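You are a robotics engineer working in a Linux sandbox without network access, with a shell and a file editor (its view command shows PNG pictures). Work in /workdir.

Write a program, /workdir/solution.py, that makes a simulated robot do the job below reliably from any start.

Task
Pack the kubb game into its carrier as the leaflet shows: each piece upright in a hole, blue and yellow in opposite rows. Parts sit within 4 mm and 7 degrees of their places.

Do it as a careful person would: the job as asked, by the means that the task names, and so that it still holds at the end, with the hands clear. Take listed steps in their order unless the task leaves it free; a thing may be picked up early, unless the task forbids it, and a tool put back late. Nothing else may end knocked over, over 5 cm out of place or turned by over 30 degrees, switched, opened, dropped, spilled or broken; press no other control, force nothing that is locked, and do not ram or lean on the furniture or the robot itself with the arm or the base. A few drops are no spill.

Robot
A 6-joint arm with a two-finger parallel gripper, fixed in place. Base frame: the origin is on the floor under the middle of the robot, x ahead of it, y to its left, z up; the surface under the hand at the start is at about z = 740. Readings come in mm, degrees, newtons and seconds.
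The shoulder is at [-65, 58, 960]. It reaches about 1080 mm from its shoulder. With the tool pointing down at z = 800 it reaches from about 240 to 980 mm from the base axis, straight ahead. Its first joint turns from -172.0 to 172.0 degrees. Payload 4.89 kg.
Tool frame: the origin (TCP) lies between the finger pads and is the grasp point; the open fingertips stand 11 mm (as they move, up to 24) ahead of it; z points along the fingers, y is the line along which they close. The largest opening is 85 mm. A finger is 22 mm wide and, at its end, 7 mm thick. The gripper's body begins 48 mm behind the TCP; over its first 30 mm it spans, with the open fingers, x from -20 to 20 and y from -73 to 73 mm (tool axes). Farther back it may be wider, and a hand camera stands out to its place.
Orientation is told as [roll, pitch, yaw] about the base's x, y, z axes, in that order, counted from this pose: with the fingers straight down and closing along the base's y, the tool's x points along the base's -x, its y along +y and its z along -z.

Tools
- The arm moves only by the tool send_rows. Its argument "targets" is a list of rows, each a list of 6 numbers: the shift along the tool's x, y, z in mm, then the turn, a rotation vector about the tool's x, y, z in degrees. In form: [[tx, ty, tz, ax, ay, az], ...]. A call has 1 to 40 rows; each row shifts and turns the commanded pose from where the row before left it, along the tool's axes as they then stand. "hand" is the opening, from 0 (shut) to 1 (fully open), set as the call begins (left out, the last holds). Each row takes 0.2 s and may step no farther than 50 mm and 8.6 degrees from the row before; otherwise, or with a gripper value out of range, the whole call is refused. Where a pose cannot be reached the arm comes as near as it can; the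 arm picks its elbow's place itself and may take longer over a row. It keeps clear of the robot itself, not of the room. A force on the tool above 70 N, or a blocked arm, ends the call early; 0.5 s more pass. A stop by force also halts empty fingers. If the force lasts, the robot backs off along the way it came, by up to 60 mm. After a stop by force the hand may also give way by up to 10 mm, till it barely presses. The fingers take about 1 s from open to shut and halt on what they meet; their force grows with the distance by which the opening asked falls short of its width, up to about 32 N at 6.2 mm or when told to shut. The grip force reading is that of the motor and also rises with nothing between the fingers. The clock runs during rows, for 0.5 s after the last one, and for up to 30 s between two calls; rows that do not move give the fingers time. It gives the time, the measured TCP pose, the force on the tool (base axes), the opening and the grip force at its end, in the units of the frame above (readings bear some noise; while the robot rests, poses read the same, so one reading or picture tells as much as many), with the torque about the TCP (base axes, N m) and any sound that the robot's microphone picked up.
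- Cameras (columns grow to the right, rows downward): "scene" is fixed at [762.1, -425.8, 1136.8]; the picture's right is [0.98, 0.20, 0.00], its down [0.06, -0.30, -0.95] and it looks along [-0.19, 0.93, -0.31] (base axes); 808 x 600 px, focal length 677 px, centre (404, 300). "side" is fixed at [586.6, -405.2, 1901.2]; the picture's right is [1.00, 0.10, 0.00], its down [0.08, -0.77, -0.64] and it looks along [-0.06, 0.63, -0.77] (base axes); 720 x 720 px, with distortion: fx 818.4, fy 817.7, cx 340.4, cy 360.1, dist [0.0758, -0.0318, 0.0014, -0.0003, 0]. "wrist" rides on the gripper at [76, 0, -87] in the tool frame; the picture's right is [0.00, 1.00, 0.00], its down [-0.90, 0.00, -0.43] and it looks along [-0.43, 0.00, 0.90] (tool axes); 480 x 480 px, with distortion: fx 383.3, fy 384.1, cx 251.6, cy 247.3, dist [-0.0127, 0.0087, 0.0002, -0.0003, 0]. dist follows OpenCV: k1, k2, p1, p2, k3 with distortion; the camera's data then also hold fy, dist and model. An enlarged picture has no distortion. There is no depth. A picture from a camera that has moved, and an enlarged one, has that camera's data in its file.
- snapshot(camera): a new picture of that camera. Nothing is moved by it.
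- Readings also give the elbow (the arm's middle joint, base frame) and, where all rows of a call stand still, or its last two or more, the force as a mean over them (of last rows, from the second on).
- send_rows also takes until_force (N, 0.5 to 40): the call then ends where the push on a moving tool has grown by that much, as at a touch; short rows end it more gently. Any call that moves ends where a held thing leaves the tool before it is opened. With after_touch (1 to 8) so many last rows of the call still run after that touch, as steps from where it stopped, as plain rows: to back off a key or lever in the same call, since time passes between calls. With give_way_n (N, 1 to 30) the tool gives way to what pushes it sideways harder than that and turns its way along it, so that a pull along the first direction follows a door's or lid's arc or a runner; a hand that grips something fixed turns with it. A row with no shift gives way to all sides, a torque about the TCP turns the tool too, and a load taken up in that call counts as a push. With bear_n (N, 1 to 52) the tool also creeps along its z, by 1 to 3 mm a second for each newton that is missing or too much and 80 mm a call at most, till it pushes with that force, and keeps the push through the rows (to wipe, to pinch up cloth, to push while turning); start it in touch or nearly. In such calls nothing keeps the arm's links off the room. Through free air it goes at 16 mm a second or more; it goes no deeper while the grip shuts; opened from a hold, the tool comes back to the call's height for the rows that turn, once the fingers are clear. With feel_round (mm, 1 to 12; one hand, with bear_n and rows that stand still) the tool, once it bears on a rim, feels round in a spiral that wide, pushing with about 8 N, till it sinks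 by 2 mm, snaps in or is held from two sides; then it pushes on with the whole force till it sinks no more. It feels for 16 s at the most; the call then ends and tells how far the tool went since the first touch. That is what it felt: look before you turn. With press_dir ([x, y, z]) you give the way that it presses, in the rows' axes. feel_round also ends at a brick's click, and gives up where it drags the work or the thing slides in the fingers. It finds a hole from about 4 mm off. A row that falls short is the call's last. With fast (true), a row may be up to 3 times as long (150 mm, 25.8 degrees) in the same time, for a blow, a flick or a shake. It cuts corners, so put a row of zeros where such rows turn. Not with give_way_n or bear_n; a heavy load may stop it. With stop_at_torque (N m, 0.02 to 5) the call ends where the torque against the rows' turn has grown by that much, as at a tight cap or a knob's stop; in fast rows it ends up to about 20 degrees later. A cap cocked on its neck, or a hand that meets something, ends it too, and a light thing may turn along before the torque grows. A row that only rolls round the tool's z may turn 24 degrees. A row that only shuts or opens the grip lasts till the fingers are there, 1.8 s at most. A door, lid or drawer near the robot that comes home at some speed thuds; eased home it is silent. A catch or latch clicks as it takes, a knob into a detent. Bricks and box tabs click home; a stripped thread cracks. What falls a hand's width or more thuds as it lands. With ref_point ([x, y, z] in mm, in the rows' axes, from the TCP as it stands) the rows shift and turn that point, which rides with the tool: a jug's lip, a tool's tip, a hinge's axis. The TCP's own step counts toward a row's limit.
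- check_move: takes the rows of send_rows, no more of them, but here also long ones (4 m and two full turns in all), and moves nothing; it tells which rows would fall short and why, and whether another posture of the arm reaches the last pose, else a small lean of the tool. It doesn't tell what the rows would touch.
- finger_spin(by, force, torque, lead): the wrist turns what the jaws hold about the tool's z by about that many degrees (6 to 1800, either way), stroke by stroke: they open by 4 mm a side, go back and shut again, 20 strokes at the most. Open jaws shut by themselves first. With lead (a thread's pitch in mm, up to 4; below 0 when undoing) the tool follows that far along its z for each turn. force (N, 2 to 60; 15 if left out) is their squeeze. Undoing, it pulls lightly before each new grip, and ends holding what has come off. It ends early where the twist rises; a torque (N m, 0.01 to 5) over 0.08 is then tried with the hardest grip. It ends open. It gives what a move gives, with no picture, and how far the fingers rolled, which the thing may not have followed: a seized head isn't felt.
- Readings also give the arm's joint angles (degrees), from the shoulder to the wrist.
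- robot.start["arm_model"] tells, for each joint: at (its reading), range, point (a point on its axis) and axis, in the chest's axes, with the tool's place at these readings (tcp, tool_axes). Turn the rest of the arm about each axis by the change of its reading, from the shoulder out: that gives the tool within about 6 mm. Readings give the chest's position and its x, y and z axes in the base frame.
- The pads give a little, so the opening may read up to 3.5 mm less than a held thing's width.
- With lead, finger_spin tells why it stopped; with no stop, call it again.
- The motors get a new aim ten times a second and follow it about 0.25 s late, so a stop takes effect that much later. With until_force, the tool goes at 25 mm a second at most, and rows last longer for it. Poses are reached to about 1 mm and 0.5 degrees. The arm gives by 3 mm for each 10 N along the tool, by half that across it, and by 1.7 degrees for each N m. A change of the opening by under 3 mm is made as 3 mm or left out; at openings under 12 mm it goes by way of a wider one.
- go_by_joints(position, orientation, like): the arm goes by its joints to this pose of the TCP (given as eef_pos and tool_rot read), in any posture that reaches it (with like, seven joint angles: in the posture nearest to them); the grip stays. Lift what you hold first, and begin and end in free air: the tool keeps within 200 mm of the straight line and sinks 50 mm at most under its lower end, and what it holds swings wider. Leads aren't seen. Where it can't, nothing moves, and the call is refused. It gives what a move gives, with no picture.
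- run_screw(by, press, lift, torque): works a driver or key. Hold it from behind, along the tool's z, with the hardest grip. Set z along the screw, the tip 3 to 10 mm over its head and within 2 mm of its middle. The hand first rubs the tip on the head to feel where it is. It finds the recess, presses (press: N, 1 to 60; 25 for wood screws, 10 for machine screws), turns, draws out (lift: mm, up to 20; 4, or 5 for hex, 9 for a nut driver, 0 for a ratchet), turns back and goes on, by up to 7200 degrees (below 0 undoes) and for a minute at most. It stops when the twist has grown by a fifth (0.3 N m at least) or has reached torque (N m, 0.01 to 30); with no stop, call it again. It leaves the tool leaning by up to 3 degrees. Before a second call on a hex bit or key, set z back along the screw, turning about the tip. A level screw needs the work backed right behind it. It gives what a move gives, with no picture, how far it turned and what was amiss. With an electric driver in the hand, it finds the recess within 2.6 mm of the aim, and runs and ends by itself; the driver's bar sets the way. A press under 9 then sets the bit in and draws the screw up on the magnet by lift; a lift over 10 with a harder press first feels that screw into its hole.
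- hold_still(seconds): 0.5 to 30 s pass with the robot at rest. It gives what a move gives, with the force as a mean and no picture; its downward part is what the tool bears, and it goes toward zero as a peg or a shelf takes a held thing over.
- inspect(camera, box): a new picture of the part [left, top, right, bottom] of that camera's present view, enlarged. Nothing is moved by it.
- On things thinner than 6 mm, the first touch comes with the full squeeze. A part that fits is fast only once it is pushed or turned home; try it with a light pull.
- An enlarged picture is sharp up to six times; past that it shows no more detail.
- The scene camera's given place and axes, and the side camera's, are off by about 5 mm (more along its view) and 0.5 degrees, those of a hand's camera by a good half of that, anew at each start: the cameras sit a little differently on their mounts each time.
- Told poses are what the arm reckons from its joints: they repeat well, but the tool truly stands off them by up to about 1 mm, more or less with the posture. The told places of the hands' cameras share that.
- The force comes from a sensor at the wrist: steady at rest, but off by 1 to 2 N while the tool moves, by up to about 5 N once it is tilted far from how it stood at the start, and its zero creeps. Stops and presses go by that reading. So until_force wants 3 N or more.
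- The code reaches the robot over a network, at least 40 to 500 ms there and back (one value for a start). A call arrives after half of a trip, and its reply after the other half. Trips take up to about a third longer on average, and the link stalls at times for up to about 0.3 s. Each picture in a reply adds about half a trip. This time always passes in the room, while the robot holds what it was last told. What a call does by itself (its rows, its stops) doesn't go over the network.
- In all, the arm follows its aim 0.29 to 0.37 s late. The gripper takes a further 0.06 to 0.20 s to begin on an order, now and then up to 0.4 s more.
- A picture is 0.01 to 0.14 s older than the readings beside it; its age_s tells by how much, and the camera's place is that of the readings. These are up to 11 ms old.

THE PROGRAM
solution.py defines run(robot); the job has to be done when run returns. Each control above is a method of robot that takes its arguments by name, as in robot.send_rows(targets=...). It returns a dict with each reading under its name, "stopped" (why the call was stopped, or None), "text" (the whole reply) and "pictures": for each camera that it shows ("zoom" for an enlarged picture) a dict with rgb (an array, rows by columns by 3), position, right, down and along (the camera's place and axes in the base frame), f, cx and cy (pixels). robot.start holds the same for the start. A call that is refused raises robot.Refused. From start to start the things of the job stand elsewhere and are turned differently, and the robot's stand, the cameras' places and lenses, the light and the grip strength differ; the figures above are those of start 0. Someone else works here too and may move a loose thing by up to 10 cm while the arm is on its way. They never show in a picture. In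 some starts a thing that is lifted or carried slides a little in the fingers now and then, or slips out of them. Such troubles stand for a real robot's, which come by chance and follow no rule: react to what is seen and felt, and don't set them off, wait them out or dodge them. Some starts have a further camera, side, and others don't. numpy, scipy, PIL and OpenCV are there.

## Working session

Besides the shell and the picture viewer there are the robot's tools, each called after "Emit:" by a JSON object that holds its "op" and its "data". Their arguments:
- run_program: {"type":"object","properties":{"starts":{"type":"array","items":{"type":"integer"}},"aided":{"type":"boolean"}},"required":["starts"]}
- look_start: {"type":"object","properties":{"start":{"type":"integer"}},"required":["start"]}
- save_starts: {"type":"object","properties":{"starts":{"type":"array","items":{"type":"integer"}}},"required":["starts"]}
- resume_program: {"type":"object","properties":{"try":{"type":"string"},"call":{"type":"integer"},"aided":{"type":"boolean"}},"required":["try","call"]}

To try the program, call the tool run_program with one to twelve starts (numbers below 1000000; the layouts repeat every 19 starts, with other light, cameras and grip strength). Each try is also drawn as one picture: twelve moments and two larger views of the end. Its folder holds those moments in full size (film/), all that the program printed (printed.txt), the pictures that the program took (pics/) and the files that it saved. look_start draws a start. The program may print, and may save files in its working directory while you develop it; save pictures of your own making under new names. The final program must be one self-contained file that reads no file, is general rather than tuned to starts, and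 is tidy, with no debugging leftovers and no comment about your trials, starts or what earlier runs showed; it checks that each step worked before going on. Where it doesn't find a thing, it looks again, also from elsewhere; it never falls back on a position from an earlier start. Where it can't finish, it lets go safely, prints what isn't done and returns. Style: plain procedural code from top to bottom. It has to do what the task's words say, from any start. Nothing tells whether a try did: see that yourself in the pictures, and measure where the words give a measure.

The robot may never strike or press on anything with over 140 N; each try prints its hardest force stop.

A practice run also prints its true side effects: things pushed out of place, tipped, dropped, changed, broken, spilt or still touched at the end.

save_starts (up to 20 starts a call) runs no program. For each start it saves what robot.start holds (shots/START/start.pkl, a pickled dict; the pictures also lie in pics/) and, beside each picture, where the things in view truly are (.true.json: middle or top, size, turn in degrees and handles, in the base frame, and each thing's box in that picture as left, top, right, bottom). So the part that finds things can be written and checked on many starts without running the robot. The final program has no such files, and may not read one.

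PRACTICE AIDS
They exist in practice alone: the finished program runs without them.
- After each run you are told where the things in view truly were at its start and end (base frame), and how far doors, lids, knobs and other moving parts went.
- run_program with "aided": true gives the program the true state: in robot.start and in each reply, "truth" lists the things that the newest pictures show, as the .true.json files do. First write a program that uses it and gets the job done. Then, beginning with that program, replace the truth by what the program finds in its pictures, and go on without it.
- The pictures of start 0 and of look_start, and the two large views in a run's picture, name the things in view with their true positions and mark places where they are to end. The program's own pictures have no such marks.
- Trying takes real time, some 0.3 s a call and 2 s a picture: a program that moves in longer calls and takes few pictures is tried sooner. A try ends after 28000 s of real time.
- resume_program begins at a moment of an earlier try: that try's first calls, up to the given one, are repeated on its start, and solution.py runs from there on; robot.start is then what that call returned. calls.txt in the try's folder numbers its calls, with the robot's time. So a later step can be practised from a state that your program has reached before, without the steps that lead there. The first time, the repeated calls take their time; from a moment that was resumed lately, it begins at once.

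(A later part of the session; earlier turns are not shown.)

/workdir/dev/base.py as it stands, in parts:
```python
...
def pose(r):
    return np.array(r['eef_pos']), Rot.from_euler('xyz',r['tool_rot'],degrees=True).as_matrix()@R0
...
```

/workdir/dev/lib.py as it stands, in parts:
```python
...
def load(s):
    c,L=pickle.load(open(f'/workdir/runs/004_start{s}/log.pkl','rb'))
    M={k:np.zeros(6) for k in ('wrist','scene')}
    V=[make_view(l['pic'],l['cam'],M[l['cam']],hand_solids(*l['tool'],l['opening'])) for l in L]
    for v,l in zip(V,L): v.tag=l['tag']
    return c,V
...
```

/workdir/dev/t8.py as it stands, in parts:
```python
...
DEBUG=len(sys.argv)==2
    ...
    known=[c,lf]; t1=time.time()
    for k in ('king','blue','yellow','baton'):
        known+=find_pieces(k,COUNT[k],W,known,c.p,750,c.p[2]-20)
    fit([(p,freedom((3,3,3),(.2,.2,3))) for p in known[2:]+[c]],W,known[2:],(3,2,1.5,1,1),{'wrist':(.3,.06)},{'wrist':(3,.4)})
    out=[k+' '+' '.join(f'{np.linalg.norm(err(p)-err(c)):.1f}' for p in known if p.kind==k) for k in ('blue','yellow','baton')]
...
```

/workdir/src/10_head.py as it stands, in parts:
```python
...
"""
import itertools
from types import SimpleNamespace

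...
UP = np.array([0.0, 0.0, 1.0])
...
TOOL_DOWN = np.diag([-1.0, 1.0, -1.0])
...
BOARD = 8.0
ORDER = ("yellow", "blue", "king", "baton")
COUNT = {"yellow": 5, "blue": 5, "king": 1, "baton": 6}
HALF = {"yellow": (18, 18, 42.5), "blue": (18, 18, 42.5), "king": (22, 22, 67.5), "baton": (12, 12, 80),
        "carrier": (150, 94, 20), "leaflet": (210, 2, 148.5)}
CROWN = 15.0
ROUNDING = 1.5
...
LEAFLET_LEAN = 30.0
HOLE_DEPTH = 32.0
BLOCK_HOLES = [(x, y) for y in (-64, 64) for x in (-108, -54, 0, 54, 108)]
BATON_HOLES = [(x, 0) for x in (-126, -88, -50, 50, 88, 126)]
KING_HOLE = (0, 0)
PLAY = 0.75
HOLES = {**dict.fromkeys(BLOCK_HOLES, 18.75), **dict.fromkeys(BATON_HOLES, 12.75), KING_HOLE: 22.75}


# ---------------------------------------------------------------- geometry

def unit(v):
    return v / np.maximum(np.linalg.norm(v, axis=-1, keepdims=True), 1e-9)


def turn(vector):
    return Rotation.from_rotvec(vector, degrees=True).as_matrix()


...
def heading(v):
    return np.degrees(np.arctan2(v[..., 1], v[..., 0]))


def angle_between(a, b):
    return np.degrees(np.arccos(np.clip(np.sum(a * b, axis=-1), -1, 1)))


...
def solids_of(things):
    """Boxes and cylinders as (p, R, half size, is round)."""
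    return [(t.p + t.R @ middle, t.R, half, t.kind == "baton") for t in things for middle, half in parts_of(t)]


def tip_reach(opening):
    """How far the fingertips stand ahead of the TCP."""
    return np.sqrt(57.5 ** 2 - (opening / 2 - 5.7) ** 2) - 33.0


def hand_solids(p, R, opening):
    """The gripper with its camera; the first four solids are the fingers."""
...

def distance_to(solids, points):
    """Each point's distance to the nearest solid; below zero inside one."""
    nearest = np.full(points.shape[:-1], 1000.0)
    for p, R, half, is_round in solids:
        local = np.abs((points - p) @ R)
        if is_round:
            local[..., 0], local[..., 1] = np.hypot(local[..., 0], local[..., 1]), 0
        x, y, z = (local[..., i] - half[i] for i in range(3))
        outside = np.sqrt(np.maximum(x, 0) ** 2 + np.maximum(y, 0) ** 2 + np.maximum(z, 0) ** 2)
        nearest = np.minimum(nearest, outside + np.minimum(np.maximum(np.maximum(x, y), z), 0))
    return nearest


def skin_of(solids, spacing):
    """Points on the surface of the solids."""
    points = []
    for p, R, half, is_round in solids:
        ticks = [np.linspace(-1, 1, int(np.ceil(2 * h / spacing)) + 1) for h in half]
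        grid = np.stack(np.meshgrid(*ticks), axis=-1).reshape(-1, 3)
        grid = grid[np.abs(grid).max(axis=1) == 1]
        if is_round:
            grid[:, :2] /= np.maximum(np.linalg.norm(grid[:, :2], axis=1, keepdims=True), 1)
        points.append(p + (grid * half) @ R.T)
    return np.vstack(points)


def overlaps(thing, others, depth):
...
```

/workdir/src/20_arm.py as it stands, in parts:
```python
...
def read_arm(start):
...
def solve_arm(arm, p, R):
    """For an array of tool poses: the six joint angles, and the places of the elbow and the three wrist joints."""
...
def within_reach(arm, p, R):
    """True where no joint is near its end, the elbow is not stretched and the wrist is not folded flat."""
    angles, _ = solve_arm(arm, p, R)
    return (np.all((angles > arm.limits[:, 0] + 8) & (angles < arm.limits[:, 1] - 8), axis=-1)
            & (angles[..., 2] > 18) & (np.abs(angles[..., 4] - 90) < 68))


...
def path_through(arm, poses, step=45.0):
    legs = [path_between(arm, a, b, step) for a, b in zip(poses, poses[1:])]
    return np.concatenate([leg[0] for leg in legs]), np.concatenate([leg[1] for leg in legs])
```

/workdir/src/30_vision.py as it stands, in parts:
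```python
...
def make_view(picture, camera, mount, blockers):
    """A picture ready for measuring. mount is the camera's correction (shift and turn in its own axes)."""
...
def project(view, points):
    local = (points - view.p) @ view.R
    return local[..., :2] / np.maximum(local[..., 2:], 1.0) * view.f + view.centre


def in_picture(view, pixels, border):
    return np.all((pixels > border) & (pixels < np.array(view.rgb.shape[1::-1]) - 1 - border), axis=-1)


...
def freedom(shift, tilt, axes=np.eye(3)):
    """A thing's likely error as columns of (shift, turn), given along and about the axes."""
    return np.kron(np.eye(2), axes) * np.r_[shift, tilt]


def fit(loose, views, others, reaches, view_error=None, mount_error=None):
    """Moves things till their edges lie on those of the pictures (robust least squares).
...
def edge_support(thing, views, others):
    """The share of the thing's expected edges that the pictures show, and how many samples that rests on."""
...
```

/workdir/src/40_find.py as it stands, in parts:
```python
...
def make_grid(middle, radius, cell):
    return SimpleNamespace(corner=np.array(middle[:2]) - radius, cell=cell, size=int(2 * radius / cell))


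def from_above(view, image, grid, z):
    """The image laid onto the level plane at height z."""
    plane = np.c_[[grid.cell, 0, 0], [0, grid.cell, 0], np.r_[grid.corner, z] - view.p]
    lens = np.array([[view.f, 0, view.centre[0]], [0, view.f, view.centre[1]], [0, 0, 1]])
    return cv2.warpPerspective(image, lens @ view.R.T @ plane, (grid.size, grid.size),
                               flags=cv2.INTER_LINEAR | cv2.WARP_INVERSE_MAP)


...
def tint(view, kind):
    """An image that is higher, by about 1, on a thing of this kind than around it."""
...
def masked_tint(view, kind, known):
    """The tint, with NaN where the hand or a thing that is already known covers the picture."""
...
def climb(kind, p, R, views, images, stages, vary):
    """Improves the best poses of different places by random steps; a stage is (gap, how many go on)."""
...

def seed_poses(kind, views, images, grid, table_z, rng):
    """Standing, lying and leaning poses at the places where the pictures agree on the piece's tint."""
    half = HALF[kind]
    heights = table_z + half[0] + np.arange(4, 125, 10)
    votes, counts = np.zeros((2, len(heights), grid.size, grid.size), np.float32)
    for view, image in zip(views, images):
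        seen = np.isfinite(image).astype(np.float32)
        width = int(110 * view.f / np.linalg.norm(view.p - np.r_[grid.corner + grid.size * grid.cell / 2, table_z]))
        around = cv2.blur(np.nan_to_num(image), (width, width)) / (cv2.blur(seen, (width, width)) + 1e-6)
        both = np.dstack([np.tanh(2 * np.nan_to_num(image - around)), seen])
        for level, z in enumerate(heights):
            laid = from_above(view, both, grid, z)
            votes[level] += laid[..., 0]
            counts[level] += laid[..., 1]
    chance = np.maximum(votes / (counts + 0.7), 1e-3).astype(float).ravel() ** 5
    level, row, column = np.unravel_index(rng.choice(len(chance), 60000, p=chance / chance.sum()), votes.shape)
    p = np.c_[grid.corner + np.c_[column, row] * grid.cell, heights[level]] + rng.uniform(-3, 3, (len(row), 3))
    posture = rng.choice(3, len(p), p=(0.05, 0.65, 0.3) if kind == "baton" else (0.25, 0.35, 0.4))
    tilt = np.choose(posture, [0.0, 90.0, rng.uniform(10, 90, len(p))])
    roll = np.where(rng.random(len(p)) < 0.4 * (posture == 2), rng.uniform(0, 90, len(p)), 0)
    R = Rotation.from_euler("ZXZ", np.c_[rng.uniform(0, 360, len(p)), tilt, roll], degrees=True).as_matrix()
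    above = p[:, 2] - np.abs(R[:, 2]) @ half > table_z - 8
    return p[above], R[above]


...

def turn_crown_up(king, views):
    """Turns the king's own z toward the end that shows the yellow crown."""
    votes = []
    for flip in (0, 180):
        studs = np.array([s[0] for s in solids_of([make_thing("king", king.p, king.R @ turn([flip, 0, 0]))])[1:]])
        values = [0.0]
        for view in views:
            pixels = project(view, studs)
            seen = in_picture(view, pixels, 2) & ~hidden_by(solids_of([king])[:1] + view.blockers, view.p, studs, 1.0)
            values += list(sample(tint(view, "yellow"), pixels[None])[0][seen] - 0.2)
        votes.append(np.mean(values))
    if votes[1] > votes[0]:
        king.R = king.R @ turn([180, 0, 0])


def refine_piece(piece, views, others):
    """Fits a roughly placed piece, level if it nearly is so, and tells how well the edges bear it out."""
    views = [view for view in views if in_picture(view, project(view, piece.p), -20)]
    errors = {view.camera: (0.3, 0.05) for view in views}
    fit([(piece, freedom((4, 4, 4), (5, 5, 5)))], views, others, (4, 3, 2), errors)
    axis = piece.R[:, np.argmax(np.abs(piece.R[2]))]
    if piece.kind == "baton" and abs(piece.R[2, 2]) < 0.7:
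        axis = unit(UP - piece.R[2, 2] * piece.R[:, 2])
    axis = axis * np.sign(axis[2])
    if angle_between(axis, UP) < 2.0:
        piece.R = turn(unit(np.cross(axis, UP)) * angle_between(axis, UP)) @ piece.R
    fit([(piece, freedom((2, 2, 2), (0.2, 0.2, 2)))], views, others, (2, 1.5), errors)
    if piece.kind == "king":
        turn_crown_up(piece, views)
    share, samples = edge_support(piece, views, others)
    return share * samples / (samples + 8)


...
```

View /workdir/pics/a.jpg

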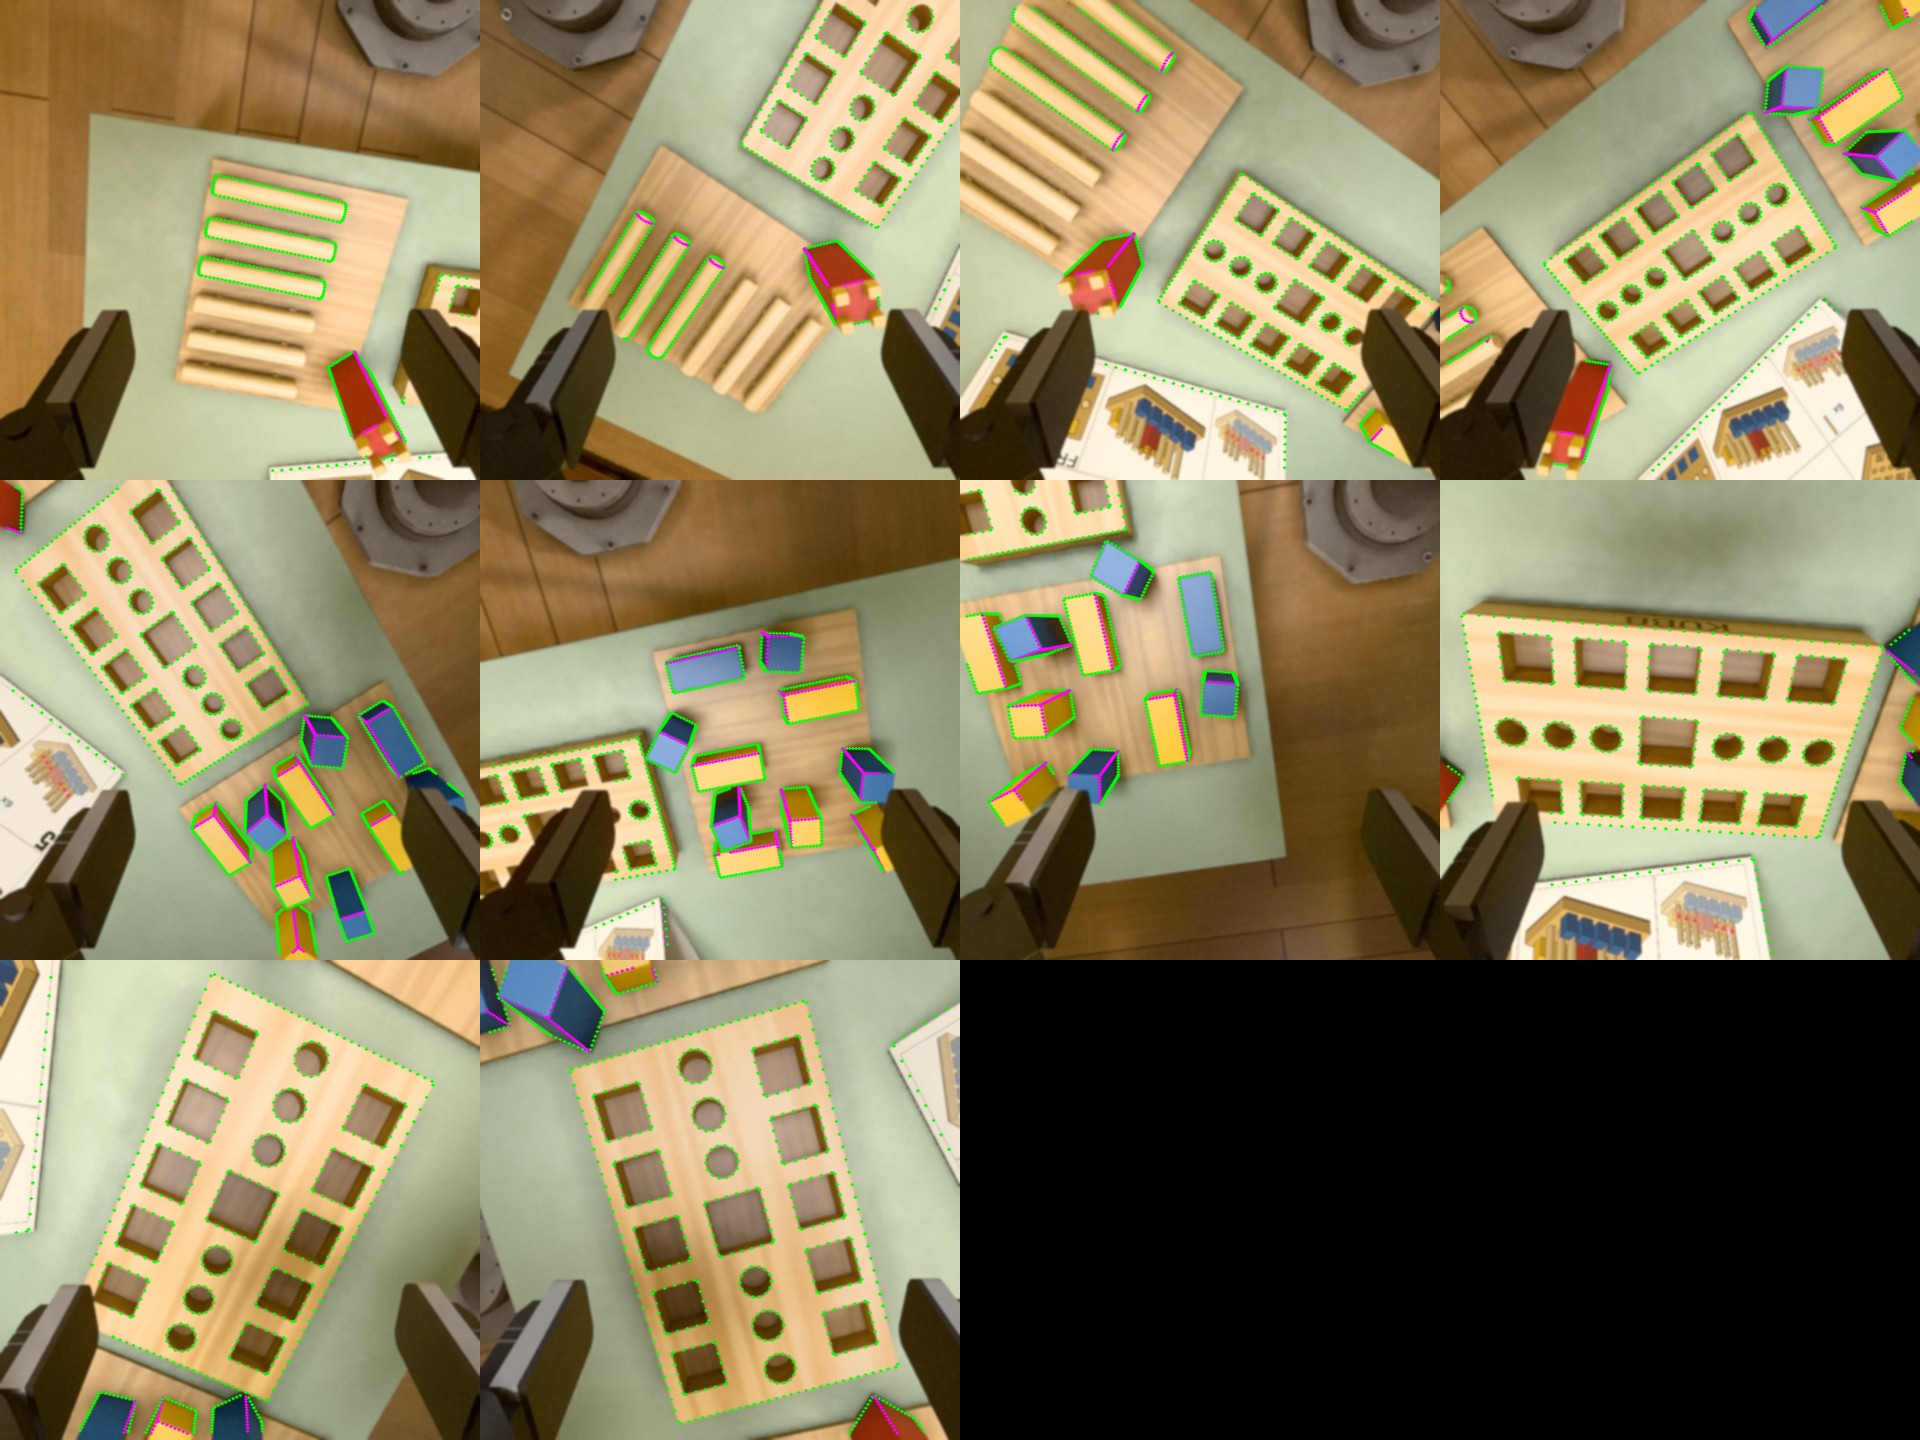

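```bash
cd /workdir && python - <<'EOF'
import re
s=open('src/40_find.py').read()
a=s.index('def seed_poses'); b=s.index('def turn_crown_up'); c=s.index('def refine_piece')
new_seed='''def seed_poses(kind, views, images, grid, table_z, on_board, rng):
    """Standing, lying and, unless on_board, leaning poses where the pictures agree on the piece's tint."""
    half = HALF[kind]
    if on_board:
        heights = table_z + BOARD + np.array(half[:1] if kind == "baton" else half[1:])
    else:
        heights = table_z + half[0] + np.arange(4, 125, 10)
    votes, counts = np.zeros((2, len(heights), grid.size, grid.size), np.float32)
    for view, image in zip(views, images):
        seen = np.isfinite(image).astype(np.float32)
        width = int(110 * view.f / np.linalg.norm(view.p - np.r_[grid.corner + grid.size * grid.cell / 2, table_z]))
        around = cv2.blur(np.nan_to_num(image), (width, width)) / (cv2.blur(seen, (width, width)) + 1e-6)
        both = np.dstack([np.tanh(2 * np.nan_to_num(image - around)), seen])
        for level, z in enumerate(heights):
            laid = from_above(view, both, grid, z)
            votes[level] += laid[..., 0]
            counts[level] += laid[..., 1]
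    chance = np.maximum(votes / (counts + 0.7), 1e-3).astype(float).ravel() ** 4
    level, row, column = np.unravel_index(rng.choice(len(chance), 60000, p=chance / chance.sum()), votes.shape)
    p = np.c_[grid.corner + (np.c_[column, row] + rng.uniform(-0.5, 0.5, (len(row), 2))) * grid.cell, heights[level]]
    if on_board:
        posture = 1 - level
    else:
        posture = rng.choice(3, len(p), p=(0.05, 0.55, 0.4) if kind == "baton" else (0.25, 0.35, 0.4))
    tilt = np.choose(posture, [0.0, 90.0, rng.uniform(10, 90, len(p))])
    roll = np.where(rng.random(len(p)) < 0.4 * (posture == 2), rng.uniform(0, 90, len(p)), 0)
    R = Rotation.from_euler("ZXZ", np.c_[rng.uniform(0, 360, len(p)), tilt, roll], degrees=True).as_matrix()
    above = p[:, 2] - np.abs(R[:, 2]) @ half > table_z - 8
    return p[above], R[above]


def lowest(thing):
    if thing.kind == "baton":
        return thing.p[2] - abs(thing.R[2, 2]) * thing.half[2] - np.hypot(*thing.R[2, :2]) * thing.half[0]
    return thing.p[2] - np.abs(thing.R[2]) @ thing.half


def levelling_turn(piece):
    """The least turn that makes the piece stand or lie level."""
    axis = piece.R[:, np.argmax(np.abs(piece.R[2]))]
    if piece.kind == "baton" and abs(piece.R[2, 2]) < 0.71:
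        axis = unit(UP - piece.R[2, 2] * piece.R[:, 2])
    axis = axis * np.sign(axis[2])
    return unit(np.cross(axis, UP)) * angle_between(axis, UP)


'''
new_ref='''def refine_piece(piece, views, others, table_z):
    """Fits a roughly placed piece and tells how well the edges bear it out. Resting level on a board or on the table
    is preferred to any other pose."""
    views = [view for view in views if in_picture(view, project(view, piece.p), -60)]
    p, R, level = piece.p, piece.R, levelling_turn(piece)
    trials = []
    for floor, weight in ((table_z + BOARD, 1.0), (table_z, 0.93), (None, 0.85)):
        piece.p, piece.R, free = p, R, freedom((4, 4, 4), (5, 5, 5))
        if floor is not None:
            piece.R, free = turn(level) @ R, freedom((4, 4, 0.1), (0.05, 0.05, 5))
            if np.linalg.norm(level) > 15 or abs(lowest(piece) - floor) > 14:
                continue
            piece.p = p + (floor - lowest(piece)) * UP
        fit([(piece, free)], views, others, (6, 4, 3, 2, 1.5), {"wrist": (0.2, 0.04), "scene": (0.5, 0.02)})
        share, samples = edge_support(piece, views, others)
        trials.append((weight * share * samples / (samples + 8), piece.p, piece.R))
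    support, piece.p, piece.R = max(trials, key=lambda trial: trial[0])
    return support


def find_pieces(kind, wanted, views, known, grid, table_z, on_board):
    """Up to so many pieces of one kind, other than the known things, within the grid."""
    rng = np.random.default_rng(len(views))
    found = []

    def vary(count):
        steps = rng.normal(size=(count, 6)) * np.repeat([0.6, 45 / HALF[kind][2]], 3)
        steps[::1 if on_board else 2, 2:5] = 0
        steps[::2, 5] *= 1 if kind == "baton" else 2
        return steps

    while len(found) < wanted:
        before = len(found)
        images = [masked_tint(view, kind, known + found) for view in views]
        p, R = seed_poses(kind, views, images, grid, table_z, on_board, rng)
        tried = []
        for score, piece in climb(kind, p, R, views, images, ((7, 200), (4.5, 100), (3, 60)), vary):
            if len(found) == wanted or score < 0.25 or len(tried) > wanted + 8:
                break
            if overlaps(piece, known + found, 8) or any(np.linalg.norm(piece.p - q) < 5 for q in tried):
                continue
            tried.append(piece.p)
            support = refine_piece(piece, views, known + found, table_z)
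            DEBUG and print("   cand", kind, on_board, round(score, 2), round(support, 2), piece.p.round(), piece.R[:, 2].round(2))
            if support > SURE[kind] and lowest(piece) > table_z - 4 and not overlaps(piece, known + found, 4):
                found.append(piece)
                if kind == "king":
                    turn_crown_up(piece, views)
        if len(found) == before:
            break
    return found


'''
open('src/40_find.py','w').write(s[:a]+new_seed+s[b:c]+new_ref)
s=open('src/10_head.py').read()
s=s.replace('CROWN = 15.0','SURE = {"yellow": 0.62, "blue": 0.62, "king": 0.62, "baton": 0.5}\nCROWN = 15.0')
s=s.replace('import itertools\n','import functools\nimport itertools\n')
a=s.index('def distance_to'); b=s.index('def skin_of')
s=s[:a]+'''def distance_to(solids, points, far=30.0):
    """Each point's distance to the nearest solid, up to far; below zero inside one."""
    flat = points.reshape(-1, 3)
    nearest = np.full(len(flat), far)
    for p, R, half, is_round in solids:
        extent = np.abs(R) @ half + far
        near = np.flatnonzero(np.abs(flat[:, 0] - p[0]) < extent[0])
        for i in (2, 1):
            near = near[np.abs(flat[near, i] - p[i]) < extent[i]]
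        local = np.abs((flat[near] - p) @ R)
        if is_round:
            local[:, 0], local[:, 1] = np.hypot(local[:, 0], local[:, 1]), 0
        x, y, z = (local - half).T
        outside = np.sqrt(np.maximum(x, 0) ** 2 + np.maximum(y, 0) ** 2 + np.maximum(z, 0) ** 2)
        nearest[near] = np.minimum(nearest[near], outside + np.minimum(np.maximum(np.maximum(x, y), z), 0))
    return nearest.reshape(points.shape[:-1])


'''+s[b:]
open('src/10_head.py','w').write(s)
s=open('dev/t8.py').read()
s=s.replace("""    for k in ('king','blue','yellow','baton'):
        known+=find_pieces(k,COUNT[k],W,known,c.p,750,c.p[2]-20)""","""    for ob in (True,False):
      for k in ('king','blue','yellow','baton'):
        known+=find_pieces(k,COUNT[k]-sum(p.kind==k for p in known),W,known,make_grid(c.p,750,5),c.p[2]-20,ob)""").replace("freedom((3,3,3),(.2,.2,3))","freedom((3,3,.1),(.05,.05,3))")
open('dev/t8.py','w').write(s)
EOF
export OMP_NUM_THREADS=1 OPENBLAS_NUM_THREADS=1; (python dev/t8.py 0 1 3 5 7 8 > /tmp/a.txt 2>&1 &  python dev/t8.py 10 11 12 13 14 17 > /tmp/b.txt 2>&1; wait); cat /tmp/a.txt /tmp/b.txt; python -c "
import pickle;s=pickle.load(open('/workdir/shots/0/start.pkl','rb'));print(s['arm_model']['range'])
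exec(open('/workdir/dev/lib.py').read());print(read_arm(s))"
```

```text
0 [-0.02 -0.56  0.94] [ 0.11  0.06  0.06  0.01 -0.01 -0.  ] ['blue 0.8 1.1 1.0 0.2 0.8', 'yellow 0.9 0.7 0.1 1.0 1.3', 'baton 0.9 0.9 0.4 1.1 52.9 0.8'] minsup 0.65 9
1 [0.16 0.62 0.2 ] [ 0.07 -0.06  0.03 -0.01 -0.01  0.  ] ['blue 0.8 0.9 0.4 0.6 0.3', 'yellow 0.6 0.4 0.2 0.4 0.6', 'baton 0.2 0.4 0.5 0.5 52.5 0.4'] minsup 0.77 9
3 [-0.38 -0.15 -0.07] [ 0.08 -0.2   0.1  -0.03 -0.01 -0.  ] ['blue 0.4 0.5 0.5 0.4 0.2', 'yellow 1.1 1.4 0.4 0.8 0.5', 'baton 1.6 0.3 0.7 0.6 0.4 52.2'] minsup 0.66 9
5 [ 0.95 -0.62  1.79] [ 0.03 -0.1   0.01 -0.02 -0.    0.01] ['blue 0.6 1.1 1.0 1.4 1.1', 'yellow 0.8 0.5 0.7 0.9 0.8', 'baton 8.2 0.6 8.0 0.2 0.6 52.4'] minsup 0.56 9
7 [-0.2  -0.08 -0.01] [-0.1  -0.09  0.07 -0.01  0.01 -0.  ] ['blue 0.6 0.4 0.6 0.2 0.6', 'yellow 0.3 0.3 0.6 0.4 0.7', 'baton 0.8 4.1 0.7 1.3 1.5 56.3'] minsup 0.57 9
8 [-0.02 -0.77  0.17] [ 0.11  0.   -0.03 -0.01 -0.01  0.  ] ['blue 0.5 0.5 0.3 1.0 0.6', 'yellow 0.6 0.4 0.5 0.5 0.6', 'baton 0.9 0.9 0.7 1.1 1.3 59.3'] minsup 0.61 9
10 [-0.75 -1.21  0.38] [ 0.07 -0.04  0.02 -0.01 -0.   -0.02] ['blue 0.7 0.4 0.9 0.4 0.5', 'yellow 0.5 0.2 0.5 0.3 0.6', 'baton 10.9 5.6 8.4 5.7 52.9 5.2'] minsup 0.72 10
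11 [ 1.2  -0.47  0.77] [ 0.09  0.01  0.04 -0.   -0.01 -0.01] ['blue 0.4 0.9 1.5 1.1 0.8', 'yellow 0.5 0.5 0.9 1.2 0.7', 'baton 1.0 0.7 0.6 0.7 1.7 52.1'] minsup 0.65 9
12 [ 0.77 -0.31 -0.43] [ 0.18  0.24 -0.05  0.03 -0.01 -0.04] ['blue 0.7 1.1 0.3 0.3 0.4', 'yellow 0.4 0.5 0.5 0.8 0.5', 'baton 10.0 0.8 1.3 0.5 53.3 72.3'] minsup 0.48 10
13 [ 0.34 -0.5  -1.11] [ 0.26  0.03  0.04 -0.   -0.04  0.01] ['blue 0.5 0.6 0.4 0.3 0.5', 'yellow 0.9 0.6 0.5 0.6 0.3', 'baton 1.0 1.4 1.6 0.8 1.6 52.1'] minsup 0.59 14
14 [-0.46 -0.56  0.92] [ 0.   -0.07  0.09 -0.02 -0.    0.  ] ['blue 0.3 0.4 0.3 0.3 0.5', 'yellow 0.3 0.4 0.5 0.3 0.3', 'baton 8.7 0.7 0.8 0.3 0.2 51.6'] minsup 0.63 9
17 [ 0.88  0.11 -0.27] [ 0.06 -0.05 -0.   -0.01 -0.01 -0.02] ['blue 0.3 1.1 0.6 0.8 0.4', 'yellow 0.9 0.4 0.1 0.2 0.5', 'baton 0.5 0.2 1.2 52.8 0.4 0.4'] minsup 0.73 8
[[-170.0, 170.0], [-95.0, 112.0], [0.0, 0.0], [2.0, 164.0], [-66.0, 273.0], [-170.0, 170.0], [-175.0, 175.0]]
namespace(shoulder=array([ 60. ,  -0.1, 960. ]), upper_arm=np.float64(425.01731441301126), forearm=np.float64(392.0811972664591), offset=np.float64(134.01022), wrist=np.float64(99.94811999999999), hand=np.float64(242.04893999999996), limits=array([[-170.,  170.],
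       [ -95.,  112.],
       [   2.,  164.],
       [ -66.,  273.],
       [-170.,  170.],
       [-175.,  175.]]))
```

```bash
cd /workdir && cat > src/50_plan.py <<'EOF'
# ---------------------------------------------------------------- planning

@functools.lru_cache(maxsize=None)
def hand_skin(opening):
    """Points on the hand, in the tool frame; all but the fingers get a small margin."""
    solids = hand_solids(np.zeros(3), np.eye(3), opening)
    grown = [(p, R, half + 1.5, is_round) for p, R, half, is_round in solids[4:]]
    return np.vstack([skin_of(solids[:4], 6), skin_of(grown[:-1], 12), skin_of(grown[-1:], 16)])


def obstacles(job, but=None):
    solids = solids_of(thing for thing in [job.carrier] + job.pieces if thing is not but)
    if job.leaflet is not None:
        sheet = job.leaflet
        top = sheet.p + sheet.half[2] * sheet.R[:, 2]
        solids += [(sheet.p, sheet.R, sheet.half + 10, False),
                   (np.r_[top[:2], sheet.p[2]], sheet.R @ turn([LEAFLET_LEAN, 0, 0]), sheet.half + [0, 30, -25], False)]
    return solids


def clearance(job, p, R, skin, solids):
    """For an array of tool poses: how far the skin and the arm's wrist keep off the solids; -1 if out of reach."""
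    room = np.full(len(p), -1.0)
    reached = within_reach(job.arm, p, R)
    if reached.any():
        p, R = p[reached], R[reached]
        points = p[:, None] + skin @ R.transpose(0, 2, 1)
        joints = solve_arm(job.arm, p, R)[1]
        links = np.concatenate([joints[:, 1:] + share * (joints[:, :-1] - joints[:, 1:]) for share in (0, 0.2, 0.5)], 1)
        room[reached] = np.min([distance_to(solids, points).min(axis=1),
                                distance_to(solids, links, LINK_RADIUS + 30).min(axis=1) - LINK_RADIUS,
                                points[:, skin[:, 2] < -16, 2].min(axis=1) - job.table_z - BOARD,
                                links[..., 2].min(axis=1) - LINK_RADIUS - job.table_z - BOARD], axis=0)
    return room


def pose_costs(job, p, R, opening, solids, lift):
    """How awkward it is to come straight down to each pose from lift above it; infinite where it can't be done."""
    tilt = angle_between(R[..., 2], -UP)
    fair = (tilt < 62) & within_reach(job.arm, p + lift * UP, R)
    room = np.full(len(p), -1.0)
    room[fair] = clearance(job, p[fair], R[fair], hand_skin(opening), solids)
    angles = solve_arm(job.arm, p, R)[0]
    costs = (16 / np.clip(room, 0.1, 16) + (tilt / 50) ** 2 + (20 / np.maximum(angles[:, 2], 1)) ** 2
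             + ((angles[:, 4] - 90) / 70) ** 4 + (angles[:, 5] / 200) ** 2)
    return np.where(room > 1.0, costs, np.inf)


def grip_on(piece, lean, depth):
    """The tool's pose on a piece whose z points up: depth under its top and leaning about the closing line, with the
    camera on the low side if lean is negative. The pads don't stick out past the piece, so it may lie on a board."""
    sine, cosine = np.sin(np.radians(abs(lean))), np.cos(np.radians(lean))
    corner = tip_reach(2 * piece.half[0]) * sine + 11 * abs(cosine)
    aside = (corner - BITE) * np.clip(lean / 30, -1, 1)
    return np.array([aside, 0, piece.half[2] - depth]), turn([0, lean, 0]) @ TOOL_DOWN


def like_turns(piece):
    """All the frames in which the piece looks the same."""
    R, step = piece.R, 90
    if piece.kind == "baton" and abs(R[2, 2]) > 0.95:
        step = 30
    elif piece.kind == "baton":
        level = unit(np.cross(UP, R[:, 2]))
        R, step = np.c_[np.cross(level, R[:, 2]), level, R[:, 2]], 180
    flips = (0,) if piece.kind == "king" else (0, 180)
    return np.array([R @ turn([flip, 0, 0]) @ turn(spin * UP) for flip in flips for spin in range(0, 360, step)])


def best_pose(job, piece, grip, places, turns, gaps, lift, extra=0.0):
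    """The cheapest of the tool poses that have this grip on the piece, were it at one of the places and turns. gaps
    holds pairs of the room between pad and piece and what it costs. None if there is no such pose."""
    p, R = places + turns @ grip[0], turns @ grip[1]
    solids, best = obstacles(job, piece), None
    for gap, price in gaps:
        if best is not None and best.cost < price + 3:
            break
        opening = 2 * (piece.half[0] + gap)
        costs = pose_costs(job, p, R, opening, solids, lift) + price + extra
        i = costs.argmin()
        if costs[i] < (np.inf if best is None else best.cost):
            best = SimpleNamespace(cost=costs[i], p=p[i], R=R[i], opening=opening, frame=turns[i], grip=grip)
    return best


def plan_pick(job, piece, grip):
    return best_pose(job, piece, grip, piece.p, like_turns(piece), ((7.0, 0), (3.0, 2.5)), LIFT)


def seat_of(job, kind, hole):
    """Where the middle of a packed piece is."""
    return job.carrier.p + job.carrier.R @ np.r_[hole, job.carrier.half[2] - HOLE_DEPTH + HALF[kind][2]]


def plan_place(job, piece, grip, hole):
    """A piece can only slide across the closing line, so the scene camera should look along that line."""
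    turns = job.carrier.R @ turn(np.outer(np.arange(0, 360, 15 if piece.kind == "baton" else 90), UP))
    sight = unit((job.carrier.p - job.whole_view["scene"].p) * [1, 1, 0])
    blind = (turns[:, :, 0] @ sight) ** 4 * (3.0 if piece.kind == "baton" else 0.5)
    return best_pose(job, piece, grip, seat_of(job, piece.kind, hole), turns, ((4.0, 0), (2.0, 2.5)), LIFT, blind)


def free_holes(job, kind):
    taken = [piece.hole for piece in job.pieces]
    return [hole for hole in job.holes[kind] if hole not in taken]


def plan_packing(job, pieces):
    """The easiest way to take one of these like pieces to one of its holes, the first free hole preferred."""
    plans = []
    for rank, hole in enumerate(free_holes(job, pieces[0].kind)):
        if any(plan.cost < 8 * rank + 4 for plan in plans):
            break
        for lean in LEANS:
            grip = grip_on(pieces[0], lean, GRIP_DEPTH)
            picks = [(plan_pick(job, piece, grip), piece) for piece in pieces]
            picks = [(pick, piece) for pick, piece in picks if pick is not None]
            place = plan_place(job, pieces[0], grip, hole) if picks else None
            if place is not None:
                cost = place.cost + 8 * rank + max(lean, 0) / 8
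                plans += [SimpleNamespace(cost=cost + pick.cost + 4 * piece.failures, piece=piece, pick=pick,
                                          place=place, hole=hole, lean=lean) for pick, piece in picks]
    return min(plans, key=lambda plan: plan.cost, default=None)


def assign_holes(job):
    """Each kind's holes, from the far end to the near one, so that a leaning hand finds its side free."""
    away = (job.carrier.p - job.arm.shoulder) @ job.carrier.R
    far_row = [hole for hole in BLOCK_HOLES if hole[1] * np.copysign(1, away[1]) > 0]
    holes = {"yellow": far_row, "blue": [hole for hole in BLOCK_HOLES if hole not in far_row],
             "king": [KING_HOLE], "baton": BATON_HOLES}
    return {kind: sorted(row, key=lambda hole: -hole[0] * np.copysign(1, away[0])) for kind, row in holes.items()}


def plan_route(job, start, goal, skin, solids):
    """Poses that lead up, across and down to the goal, as low as keeps well clear; else the clearest, or None."""
    ends = clearance(job, np.array([start[0], goal[0]]), np.array([start[1], goal[1]]), skin, solids)
    inward = [unit((job.arm.shoulder - p) * [1, 1, 0]) for p, _ in (start, goal)]
    best = (min(2.0, ends.min() - 1), None)
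    for rise, pull in sorted(itertools.product(range(0, 361, 30), (0, 70, 140, 220)), key=sum):
        level = min(start[0][2], goal[0][2]) + rise
        tops = [(np.r_[p[:2], max(p[2], level)] + pull * way, R) for (p, R), way in zip((start, goal), inward)]
        p, R = path_through(job.arm, [start] + tops + [goal])
        if not within_reach(job.arm, p[1:], R[1:]).all():
            continue
        legs = [start] + tops + [goal] if pull else tops[:1] + tops
        room = clearance(job, *path_through(job.arm, legs, 20), skin, solids).min()
        if room > best[0]:
            best = (room, tops + [goal])
        if room > 24:
            break
    return best[1]


EOF
python - <<'EOF'
s=open('/workdir/src/10_head.py').read()
s=s.replace('''KING_HOLE: 22.75}
''','''KING_HOLE: 22.75}

LEANS = (-60, -52, -45, -37, -30, -20, -10, 0, 10, 20, 30, 45)
GRIP_DEPTH = 9.0
BITE = 9.5
LIFT = 70.0
LINK_RADIUS = 68.0
''')
open('/workdir/src/10_head.py','w').write(s)
EOF
cat > dev/t9.py <<'EOF'
exec(open('/workdir/dev/lib.py').read())
for s in map(int,sys.argv[1:]):
    K=pickle.load(open(f'/workdir/dev/world{s}.pkl','rb')); st=pickle.load(open(f'/workdir/shots/{s}/start.pkl','rb'))
    job=SimpleNamespace(arm=read_arm(st),carrier=K[0],leaflet=K[1],pieces=K[2:],table_z=K[0].p[2]-20,whole_view={'scene':make_view(st['pictures']['scene'],'scene',np.zeros(6),[])})
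    job.holes=assign_holes(job); t0=time.time(); out=[]
    for kind in ORDER:
        while True:
            P=[p for p in job.pieces if p.kind==kind and p.hole is None]
            if not P: break
            pl=plan_packing(job,P)
            if pl is None:
                out.append(kind[0].upper()+'-NONE'); pc=P[0]; h=free_holes(job,kind)[0]
            else:
                pc,h=pl.piece,pl.hole
                sk=np.vstack([hand_skin(2*pc.half[0]),(skin_of(solids_of([pc]),12)-pl.pick.p)@pl.pick.R])
                r=plan_route(job,(pl.pick.p+LIFT*UP,pl.pick.R),(pl.place.p+LIFT*UP,pl.place.R),sk,obstacles(job,pc))
                out.append(f"{kind[0]}{pl.lean}:{pl.pick.cost:.0f}/{pl.place.cost:.0f}"+('*' if h!=free_holes(job,kind)[0] else '')+('!R' if r is None else ''))
            pc.hole=h; pc.p=seat_of(job,kind,h); pc.R=job.carrier.R
    print(s,'yaw',round((heading(K[0].R[:,0])-heading(K[0].p-job.arm.shoulder))%180),round(time.time()-t0),'s',' '.join(out),flush=True)
EOF
export OMP_NUM_THREADS=1 OPENBLAS_NUM_THREADS=1; (python dev/t9.py 0 1 3 5 7 8 > /tmp/a.txt 2>&1 &  python dev/t9.py 10 11 12 13 14 17 > /tmp/b.txt 2>&1; wait); cat /tmp/a.txt /tmp/b.txt
```

```text
0 yaw 7 4 s y0:2/1 y-20:2/1 y-52:3/2 y-60:3/3 y-60:3/3 b-10:1/1 b0:1/1 b0:1/1 b0:1/1 b-45:2/2 k0:1/1 b-52:3/2 b-37:4/2 b-52:3/2* b-52:3/2* b-52:3/2* B-NONE
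1 yaw 14 3 s y-10:1/1 y-10:1/1 y-52:2/2 y-60:2/3 Y-NONE b0:1/1 b0:1/1 b0:1/1 b0:1/1 b-45:2/2 k0:1/1 b-52:3/2 b-37:4/2 b-52:3/3* b-52:3/3* b-52:3/3* B-NONE
3 yaw 156 4 s y-30:2/1 y-10:3/1 y-52:2/2 y-60:2/2 Y-NONE b0:1/1 b0:1/1 b0:1/1 b-10:1/1 b-45:2/2 k0:1/1 b-45:3/2 b-45:3/2 b-52:3/2* b-52:3/2* b-52:3/2* B-NONE
5 yaw 166 3 s y0:1/1 y-30:2/1 y-52:2/2 y-52:7/2 Y-NONE b0:1/1 b0:1/1 b-10:1/1 b-10:1/1 b-52:2/2 k0:1/1 b-45:3/2 b-45:2/2 b-52:3/2* b-30:5/7!R b-52:3/2 b-52:2/2
7 yaw 86 4 s y0:1/1 y0:1/2 y-45:2/3 y-52:2/2* y-60:3/12 b0:1/2 b0:1/2 b0:1/2 b0:1/2 b-45:2/3 k0:1/1 b-45:3/2 b-37:4/3 b-30:4/7 b-45:3/4 b-45:3/3 b-52:2/4
8 yaw 2 3 s y-52:2/2 y-52:3/2 y-52:4/2 y-60:15/2 y-20:1/1 b0:1/1 b0:1/1 b0:1/1 b0:1/1 b-45:2/2 k0:1/1 b-45:3/2 b-45:3/2 b-30:5/7 b-52:3/2 b-52:2/2 B-NONE
10 yaw 85 3 s y0:1/1 y0:1/2 y-45:2/3 y-30:4/5 y-52:18/12 b0:1/1 b0:1/2 b0:1/1 b0:1/1 b-45:2/3 k0:1/1 b-45:3/2 b-37:4/3 b-45:3/9 b-52:3/4 b-60:3/4 b-60:3/4
11 yaw 161 3 s y0:1/1 y-10:1/1 y-52:3/2 Y-NONE Y-NONE b0:1/1 b0:1/1 b0:1/1 b0:1/1 b-45:2/2 k0:1/1 b-45:3/2 b-45:3/2 b-30:4/7 b-45:3/2 b-45:3/2 b-45:2/2
12 yaw 75 3 s y-10:1/1 y-10:2/1 y-45:3/2 y-60:3/3 Y-NONE b0:1/1 b0:1/1 b0:1/1 b0:1/1 b-30:3/5 k0:1/1 b-45:2/2 b-37:3/2 b-30:4/6 b-37:2/2 b-52:3/3 b-52:2/3
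13 yaw 74 4 s y-30:2/1 y-30:2/2 y-52:3/3 Y-NONE Y-NONE b0:1/1 b0:1/2 b0:1/2 b-10:1/2 b-37:3/3 k0:1/1 b-45:3/2 b-37:3/3 b-30:5/8 b-45:4/4 b-45:4/3 b-60:2/5
14 yaw 18 3 s y-10:1/1 y-20:1/2 y-52:2/3 y-52:3/3 Y-NONE b0:1/1 b0:1/2 b0:1/1 b0:1/1 b-45:2/2 k0:1/1 b-52:2/2 b-52:3/4 b-60:2/4* b-60:3/3* b-60:3/3* B-NONE
17 yaw 174 4 s y-10:1/1 y-20:1/1 y-52:2/2 Y-NONE Y-NONE b-10:1/1 b0:1/1 b0:1/1 b0:1/1 b-52:2/2 k0:1/1 b-45:3/2 b-45:3/2 b-52:3/2* b-60:3/2* b-60:3/2* B-NONE
```

```bash
cd /workdir && python - <<'EOF'
s=open('/workdir/src/50_plan.py').read()
s=s.replace('''        for lean in LEANS:
            grip = grip_on(pieces[0], lean, GRIP_DEPTH)
''','''        for lean, depth in itertools.product(LEANS, DEPTHS[pieces[0].kind]):
            grip = grip_on(pieces[0], lean, depth)
''').replace("max(lean, 0) / 8","max(lean, 0) / 8 + (depth != DEPTHS[pieces[0].kind][0])").replace("lean=lean)","lean=(lean, depth))")
s=s.replace('''def assign_holes''','''def plan_setting_aside(job, pieces):
    """For pieces that can't be taken the way they go in: a plan to lay one down on the blocks' board where it can."""
    rng, plans = np.random.default_rng(0), []
    for piece in pieces:
        grips = [grip_on(piece, lean, share * piece.half[2])
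                 for lean in (-90, -75, -105, -60, -120, -45, -135) for share in (1.0, 0.65, 1.35)]
        picks = [pick for pick in (plan_pick(job, piece, grip) for grip in grips) if pick is not None]
        if not picks:
            continue
        pick, solids = min(picks, key=lambda pick: pick.cost), obstacles(job, piece)
        spots = rng.dirichlet(np.full(len(job.board_spots), 0.15), 500) @ job.board_spots + piece.half[0] * UP
        turns = turn(np.outer(rng.uniform(0, 360, len(spots)), UP)) @ turn([0, 90, 0])
        skin = (skin_of(solids_of([piece]), 10) - piece.p) @ piece.R
        free = distance_to(solids, spots[:, None] + skin @ turns.transpose(0, 2, 1)).min(axis=1) > 6
        if not free.any():
            continue
        spots, turns = spots[free], turns[free]
        next_grips = [grip_on(piece, lean, DEPTHS[piece.kind][0]) for lean in (-45, -52)]
        next_costs = np.min([pose_costs(job, spots + turns @ p, turns @ R, 2 * piece.half[0] + 14, solids, LIFT)
                             for p, R in next_grips], axis=0)
        place = best_pose(job, piece, pick.grip, spots, turns, ((5.0, 0),), LIFT, 2 * next_costs)
        if place is not None:
            plans.append(SimpleNamespace(cost=pick.cost + place.cost + 4 * piece.failures, piece=piece, pick=pick,
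                                         place=place, hole=None, lean=0))
    return min(plans, key=lambda plan: plan.cost, default=None)


def assign_holes''')
open('/workdir/src/50_plan.py','w').write(s)
s=open('/workdir/src/10_head.py').read()
s=s.replace('GRIP_DEPTH = 9.0','DEPTHS = {"yellow": (10, 23), "blue": (10, 23), "king": (10, 25), "baton": (9, 1)}')
open('/workdir/src/10_head.py','w').write(s)
s=open('dev/t9.py').read()
s=s.replace("job.holes=assign_holes(job);","B=np.array([p.p for p in job.pieces if p.kind in ('yellow','blue') and abs(lowest(p)-job.table_z-8)<2]);B[:,2]=job.table_z+8;job.board_spots=B+8*unit(B.mean(0)-B);job.holes=assign_holes(job);")
s=s.replace("""            if pl is None:
""","""            if (pl is None or pl.pick.cost>9) and kind!='baton':
                a=plan_setting_aside(job,P)
                if a is not None and a.piece.failures==0:
                    a.piece.failures=.1; a.piece.R=a.place.frame; a.piece.p=a.place.p-a.place.frame@a.place.grip[0]; out.append(f'ASIDE{a.pick.cost:.0f}/{a.place.cost:.0f}'); continue
            if pl is None:
""").replace("{pl.lean}","{pl.lean[0]},{pl.lean[1]}")
open('dev/t9.py','w').write(s)
EOF
export OMP_NUM_THREADS=1 OPENBLAS_NUM_THREADS=1; (python dev/t9.py 0 1 3 5 7 8 > /tmp/a.txt 2>&1 &  python dev/t9.py 10 11 12 13 14 17 > /tmp/b.txt 2>&1; wait); cat /tmp/a.txt /tmp/b.txt
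```

```text
0 yaw 7 5 s y0,10:2/1 y-20,10:2/1 y-52,10:3/2 y-60,10:3/3 y-60,10:3/3 b-10,10:1/1 b0,10:1/1 b0,10:1/1 b0,10:1/1 b-45,10:2/2 k0,10:1/1 b-52,9:3/2 b-37,9:4/2 b-45,1:4/6 b-52,9:3/2 b-52,9:3/2 b-52,9:2/2
1 yaw 14 5 s y-10,10:1/1 y-10,10:1/1 y-52,10:2/2 y-60,10:2/3 y-60,23:3/4 b0,10:1/1 b0,10:1/1 b0,10:1/1 b0,10:1/1 b-45,10:2/2 k0,10:1/1 b-52,9:3/2 b-37,9:4/2 b-45,1:4/7 b-52,9:3/3 b-52,9:3/3 b-52,9:2/3
3 yaw 156 5 s y-30,10:2/1 y-10,10:3/1 y-52,10:2/2 y-60,10:2/2 ASIDE1/6 y-52,10:2/2 b0,10:1/1 b0,10:1/1 b0,10:1/1 b-10,10:1/1 b-45,10:2/2 k0,10:1/1 b-45,9:3/2 b-45,9:3/2 b-45,1:4/5 b-52,9:3/2 b-52,9:3/2 b-52,9:2/2
5 yaw 166 5 s y-10,10:2/1 y-30,10:2/1 y-52,10:2/2 y-52,10:7/2 ASIDE3/15 y-60,10:2/3 b0,10:1/1 b0,10:1/1 b-10,10:1/1 b-10,10:1/1 b-52,10:2/2 k0,10:1/1 b-45,9:3/2 b-45,9:2/2 b-30,1:5/3!R b-52,9:3/2 b-52,9:3/2 b-52,9:2/2
7 yaw 86 6 s y0,10:1/1 y0,10:1/2 y-45,10:2/3 y-52,10:2/2* y-60,10:3/12 b0,10:1/2 b0,10:1/2 b0,10:1/2 b0,10:1/2 b-45,10:2/3 k0,10:1/1 b-45,9:3/2 b-37,9:4/3 b-30,1:4/5 b-45,9:3/4 b-45,9:3/3 b-52,9:2/4
8 yaw 2 5 s y-52,10:2/2 y-52,10:3/2 y-52,10:4/2 y-60,10:16/2 y-20,10:1/1 b0,10:1/1 b0,10:1/1 b0,10:1/1 b0,10:1/1 b-52,10:2/2 k0,10:1/1 b-45,9:3/2 b-45,9:3/2 b-37,1:4/3 b-52,9:3/2 b-52,9:2/2 B-NONE
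10 yaw 85 5 s y0,10:1/1 y0,10:1/2 y-45,10:2/3 y-30,10:4/5 ASIDE1/5 y-37,10:3/7 b0,10:1/1 b0,10:1/2 b0,10:1/1 b0,10:1/1 b-45,10:2/3 k0,10:1/1 b-45,9:3/2 b-37,9:4/3 b-45,1:3/7 b-52,9:3/4 b-60,9:3/4 b-60,9:3/4
11 yaw 161 5 s y0,10:1/1 y-10,10:1/1 y-52,10:3/2 ASIDE1/5 y-52,10:2/2 Y-NONE b0,10:1/1 b0,10:1/1 b0,10:1/1 b0,10:1/1 b-45,10:2/2 k0,10:1/1 b-45,9:3/2 b-45,9:3/2 b-30,1:4/2 b-45,9:3/2 b-45,9:3/2 b-45,9:2/2
12 yaw 75 5 s y-10,10:1/1 y-10,10:2/1 y-45,10:3/2 y-60,10:3/3 Y-NONE b0,10:1/1 b0,10:1/1 b0,10:1/1 b0,10:1/1 b-30,10:3/5 k0,10:1/1 b-45,9:2/2 b-37,9:3/2 b-30,1:4/3 b-37,9:2/2 b-52,9:3/3 b-52,9:2/3
13 yaw 74 6 s y-30,10:2/1 y-30,10:2/2 y-52,10:3/3 ASIDE4/9 y-60,10:2/4 Y-NONE b0,10:1/1 b0,10:1/2 b0,10:1/2 b-10,10:1/2 b-37,10:3/3 k0,10:1/1 b-45,9:3/2 b-37,9:3/3 b-30,1:4/5 b-45,9:4/4 b-45,9:4/3 b-60,9:2/5
14 yaw 18 5 s y-10,10:1/1 y-20,10:1/2 y-52,10:2/3 y-45,10:3/2 ASIDE10/13 y-52,10:4/3 b0,10:1/1 b0,10:1/2 b0,10:1/1 b0,10:1/1 b-45,10:2/2 k0,10:1/1 b-52,9:2/2 b-52,9:3/4 b-45,1:2/7 b-52,9:3/4 b-60,9:3/3 b-60,9:2/3
17 yaw 174 6 s y-10,10:1/1 y-20,10:1/1 y-52,10:2/2 ASIDE1/6 y-52,10:2/2 Y-NONE b-10,10:1/1 b0,10:1/1 b0,10:1/1 b0,10:1/1 b-52,10:2/2 k0,10:1/1 b-45,9:3/2 b-45,9:3/2 b-45,1:3/5!R b-52,9:3/2 b-60,9:3/2 b-60,9:2/2
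```

```bash
cd /workdir && cat >> dev/lib.py <<'EOF'
def topview(job,mid,rad=260,sc=1.0,hands=()):
    n=int(2*rad*sc); im=np.full((n,n,3),255,np.uint8)
    Q=turn((90-heading(job.carrier.p-job.arm.shoulder))*UP)
    def px(P):
        q=(P-mid)@Q.T; return np.c_[n/2+q[:,0]*sc,n/2-q[:,1]*sc].astype(np.int32)
    col=dict(yellow=(0,200,230),blue=(200,80,0),king=(0,0,200),baton=(120,160,190),carrier=(170,200,220),leaflet=(200,200,200))
    for t in [job.carrier,job.leaflet]+job.pieces:
        if t is None: continue
        h=cv2.convexHull(px(skin_of(solids_of([t]),6)));cv2.fillConvexPoly(im,h,col[t.kind]);cv2.polylines(im,[h],True,(0,0,0))
    if hasattr(job,'board_spots'): cv2.polylines(im,[cv2.convexHull(px(job.board_spots))],True,(0,200,0))
    for h in hands:
        for sol in hand_solids(*h): cv2.polylines(im,[cv2.convexHull(px(skin_of([sol],6)))],True,(255,0,255))
    return im
EOF
sed -i "s/out.append(kind\[0\].upper()+'-NONE');/out.append(kind[0].upper()+'-NONE'); IM.append(topview(job,P[0].p));/; s/^for s in map/IM=[]\nfor s in map/" dev/t9.py; echo "IM and sheet(IM,3)" >> dev/t9.py; OMP_NUM_THREADS=1 python dev/t9.py 8 11 12 13 17 | cut -c1-50
```

```text
8 yaw 2 5 s y-52,10:2/2 y-52,10:3/2 y-52,10:4/2 y-
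11 yaw 161 5 s y0,10:1/1 y-10,10:1/1 y-52,10:3/2 A
12 yaw 75 5 s y-10,10:1/1 y-10,10:2/1 y-45,10:3/2 
13 yaw 74 6 s y-30,10:2/1 y-30,10:2/2 y-52,10:3/3 
17 yaw 174 6 s y-10,10:1/1 y-20,10:1/1 y-52,10:2/2
```

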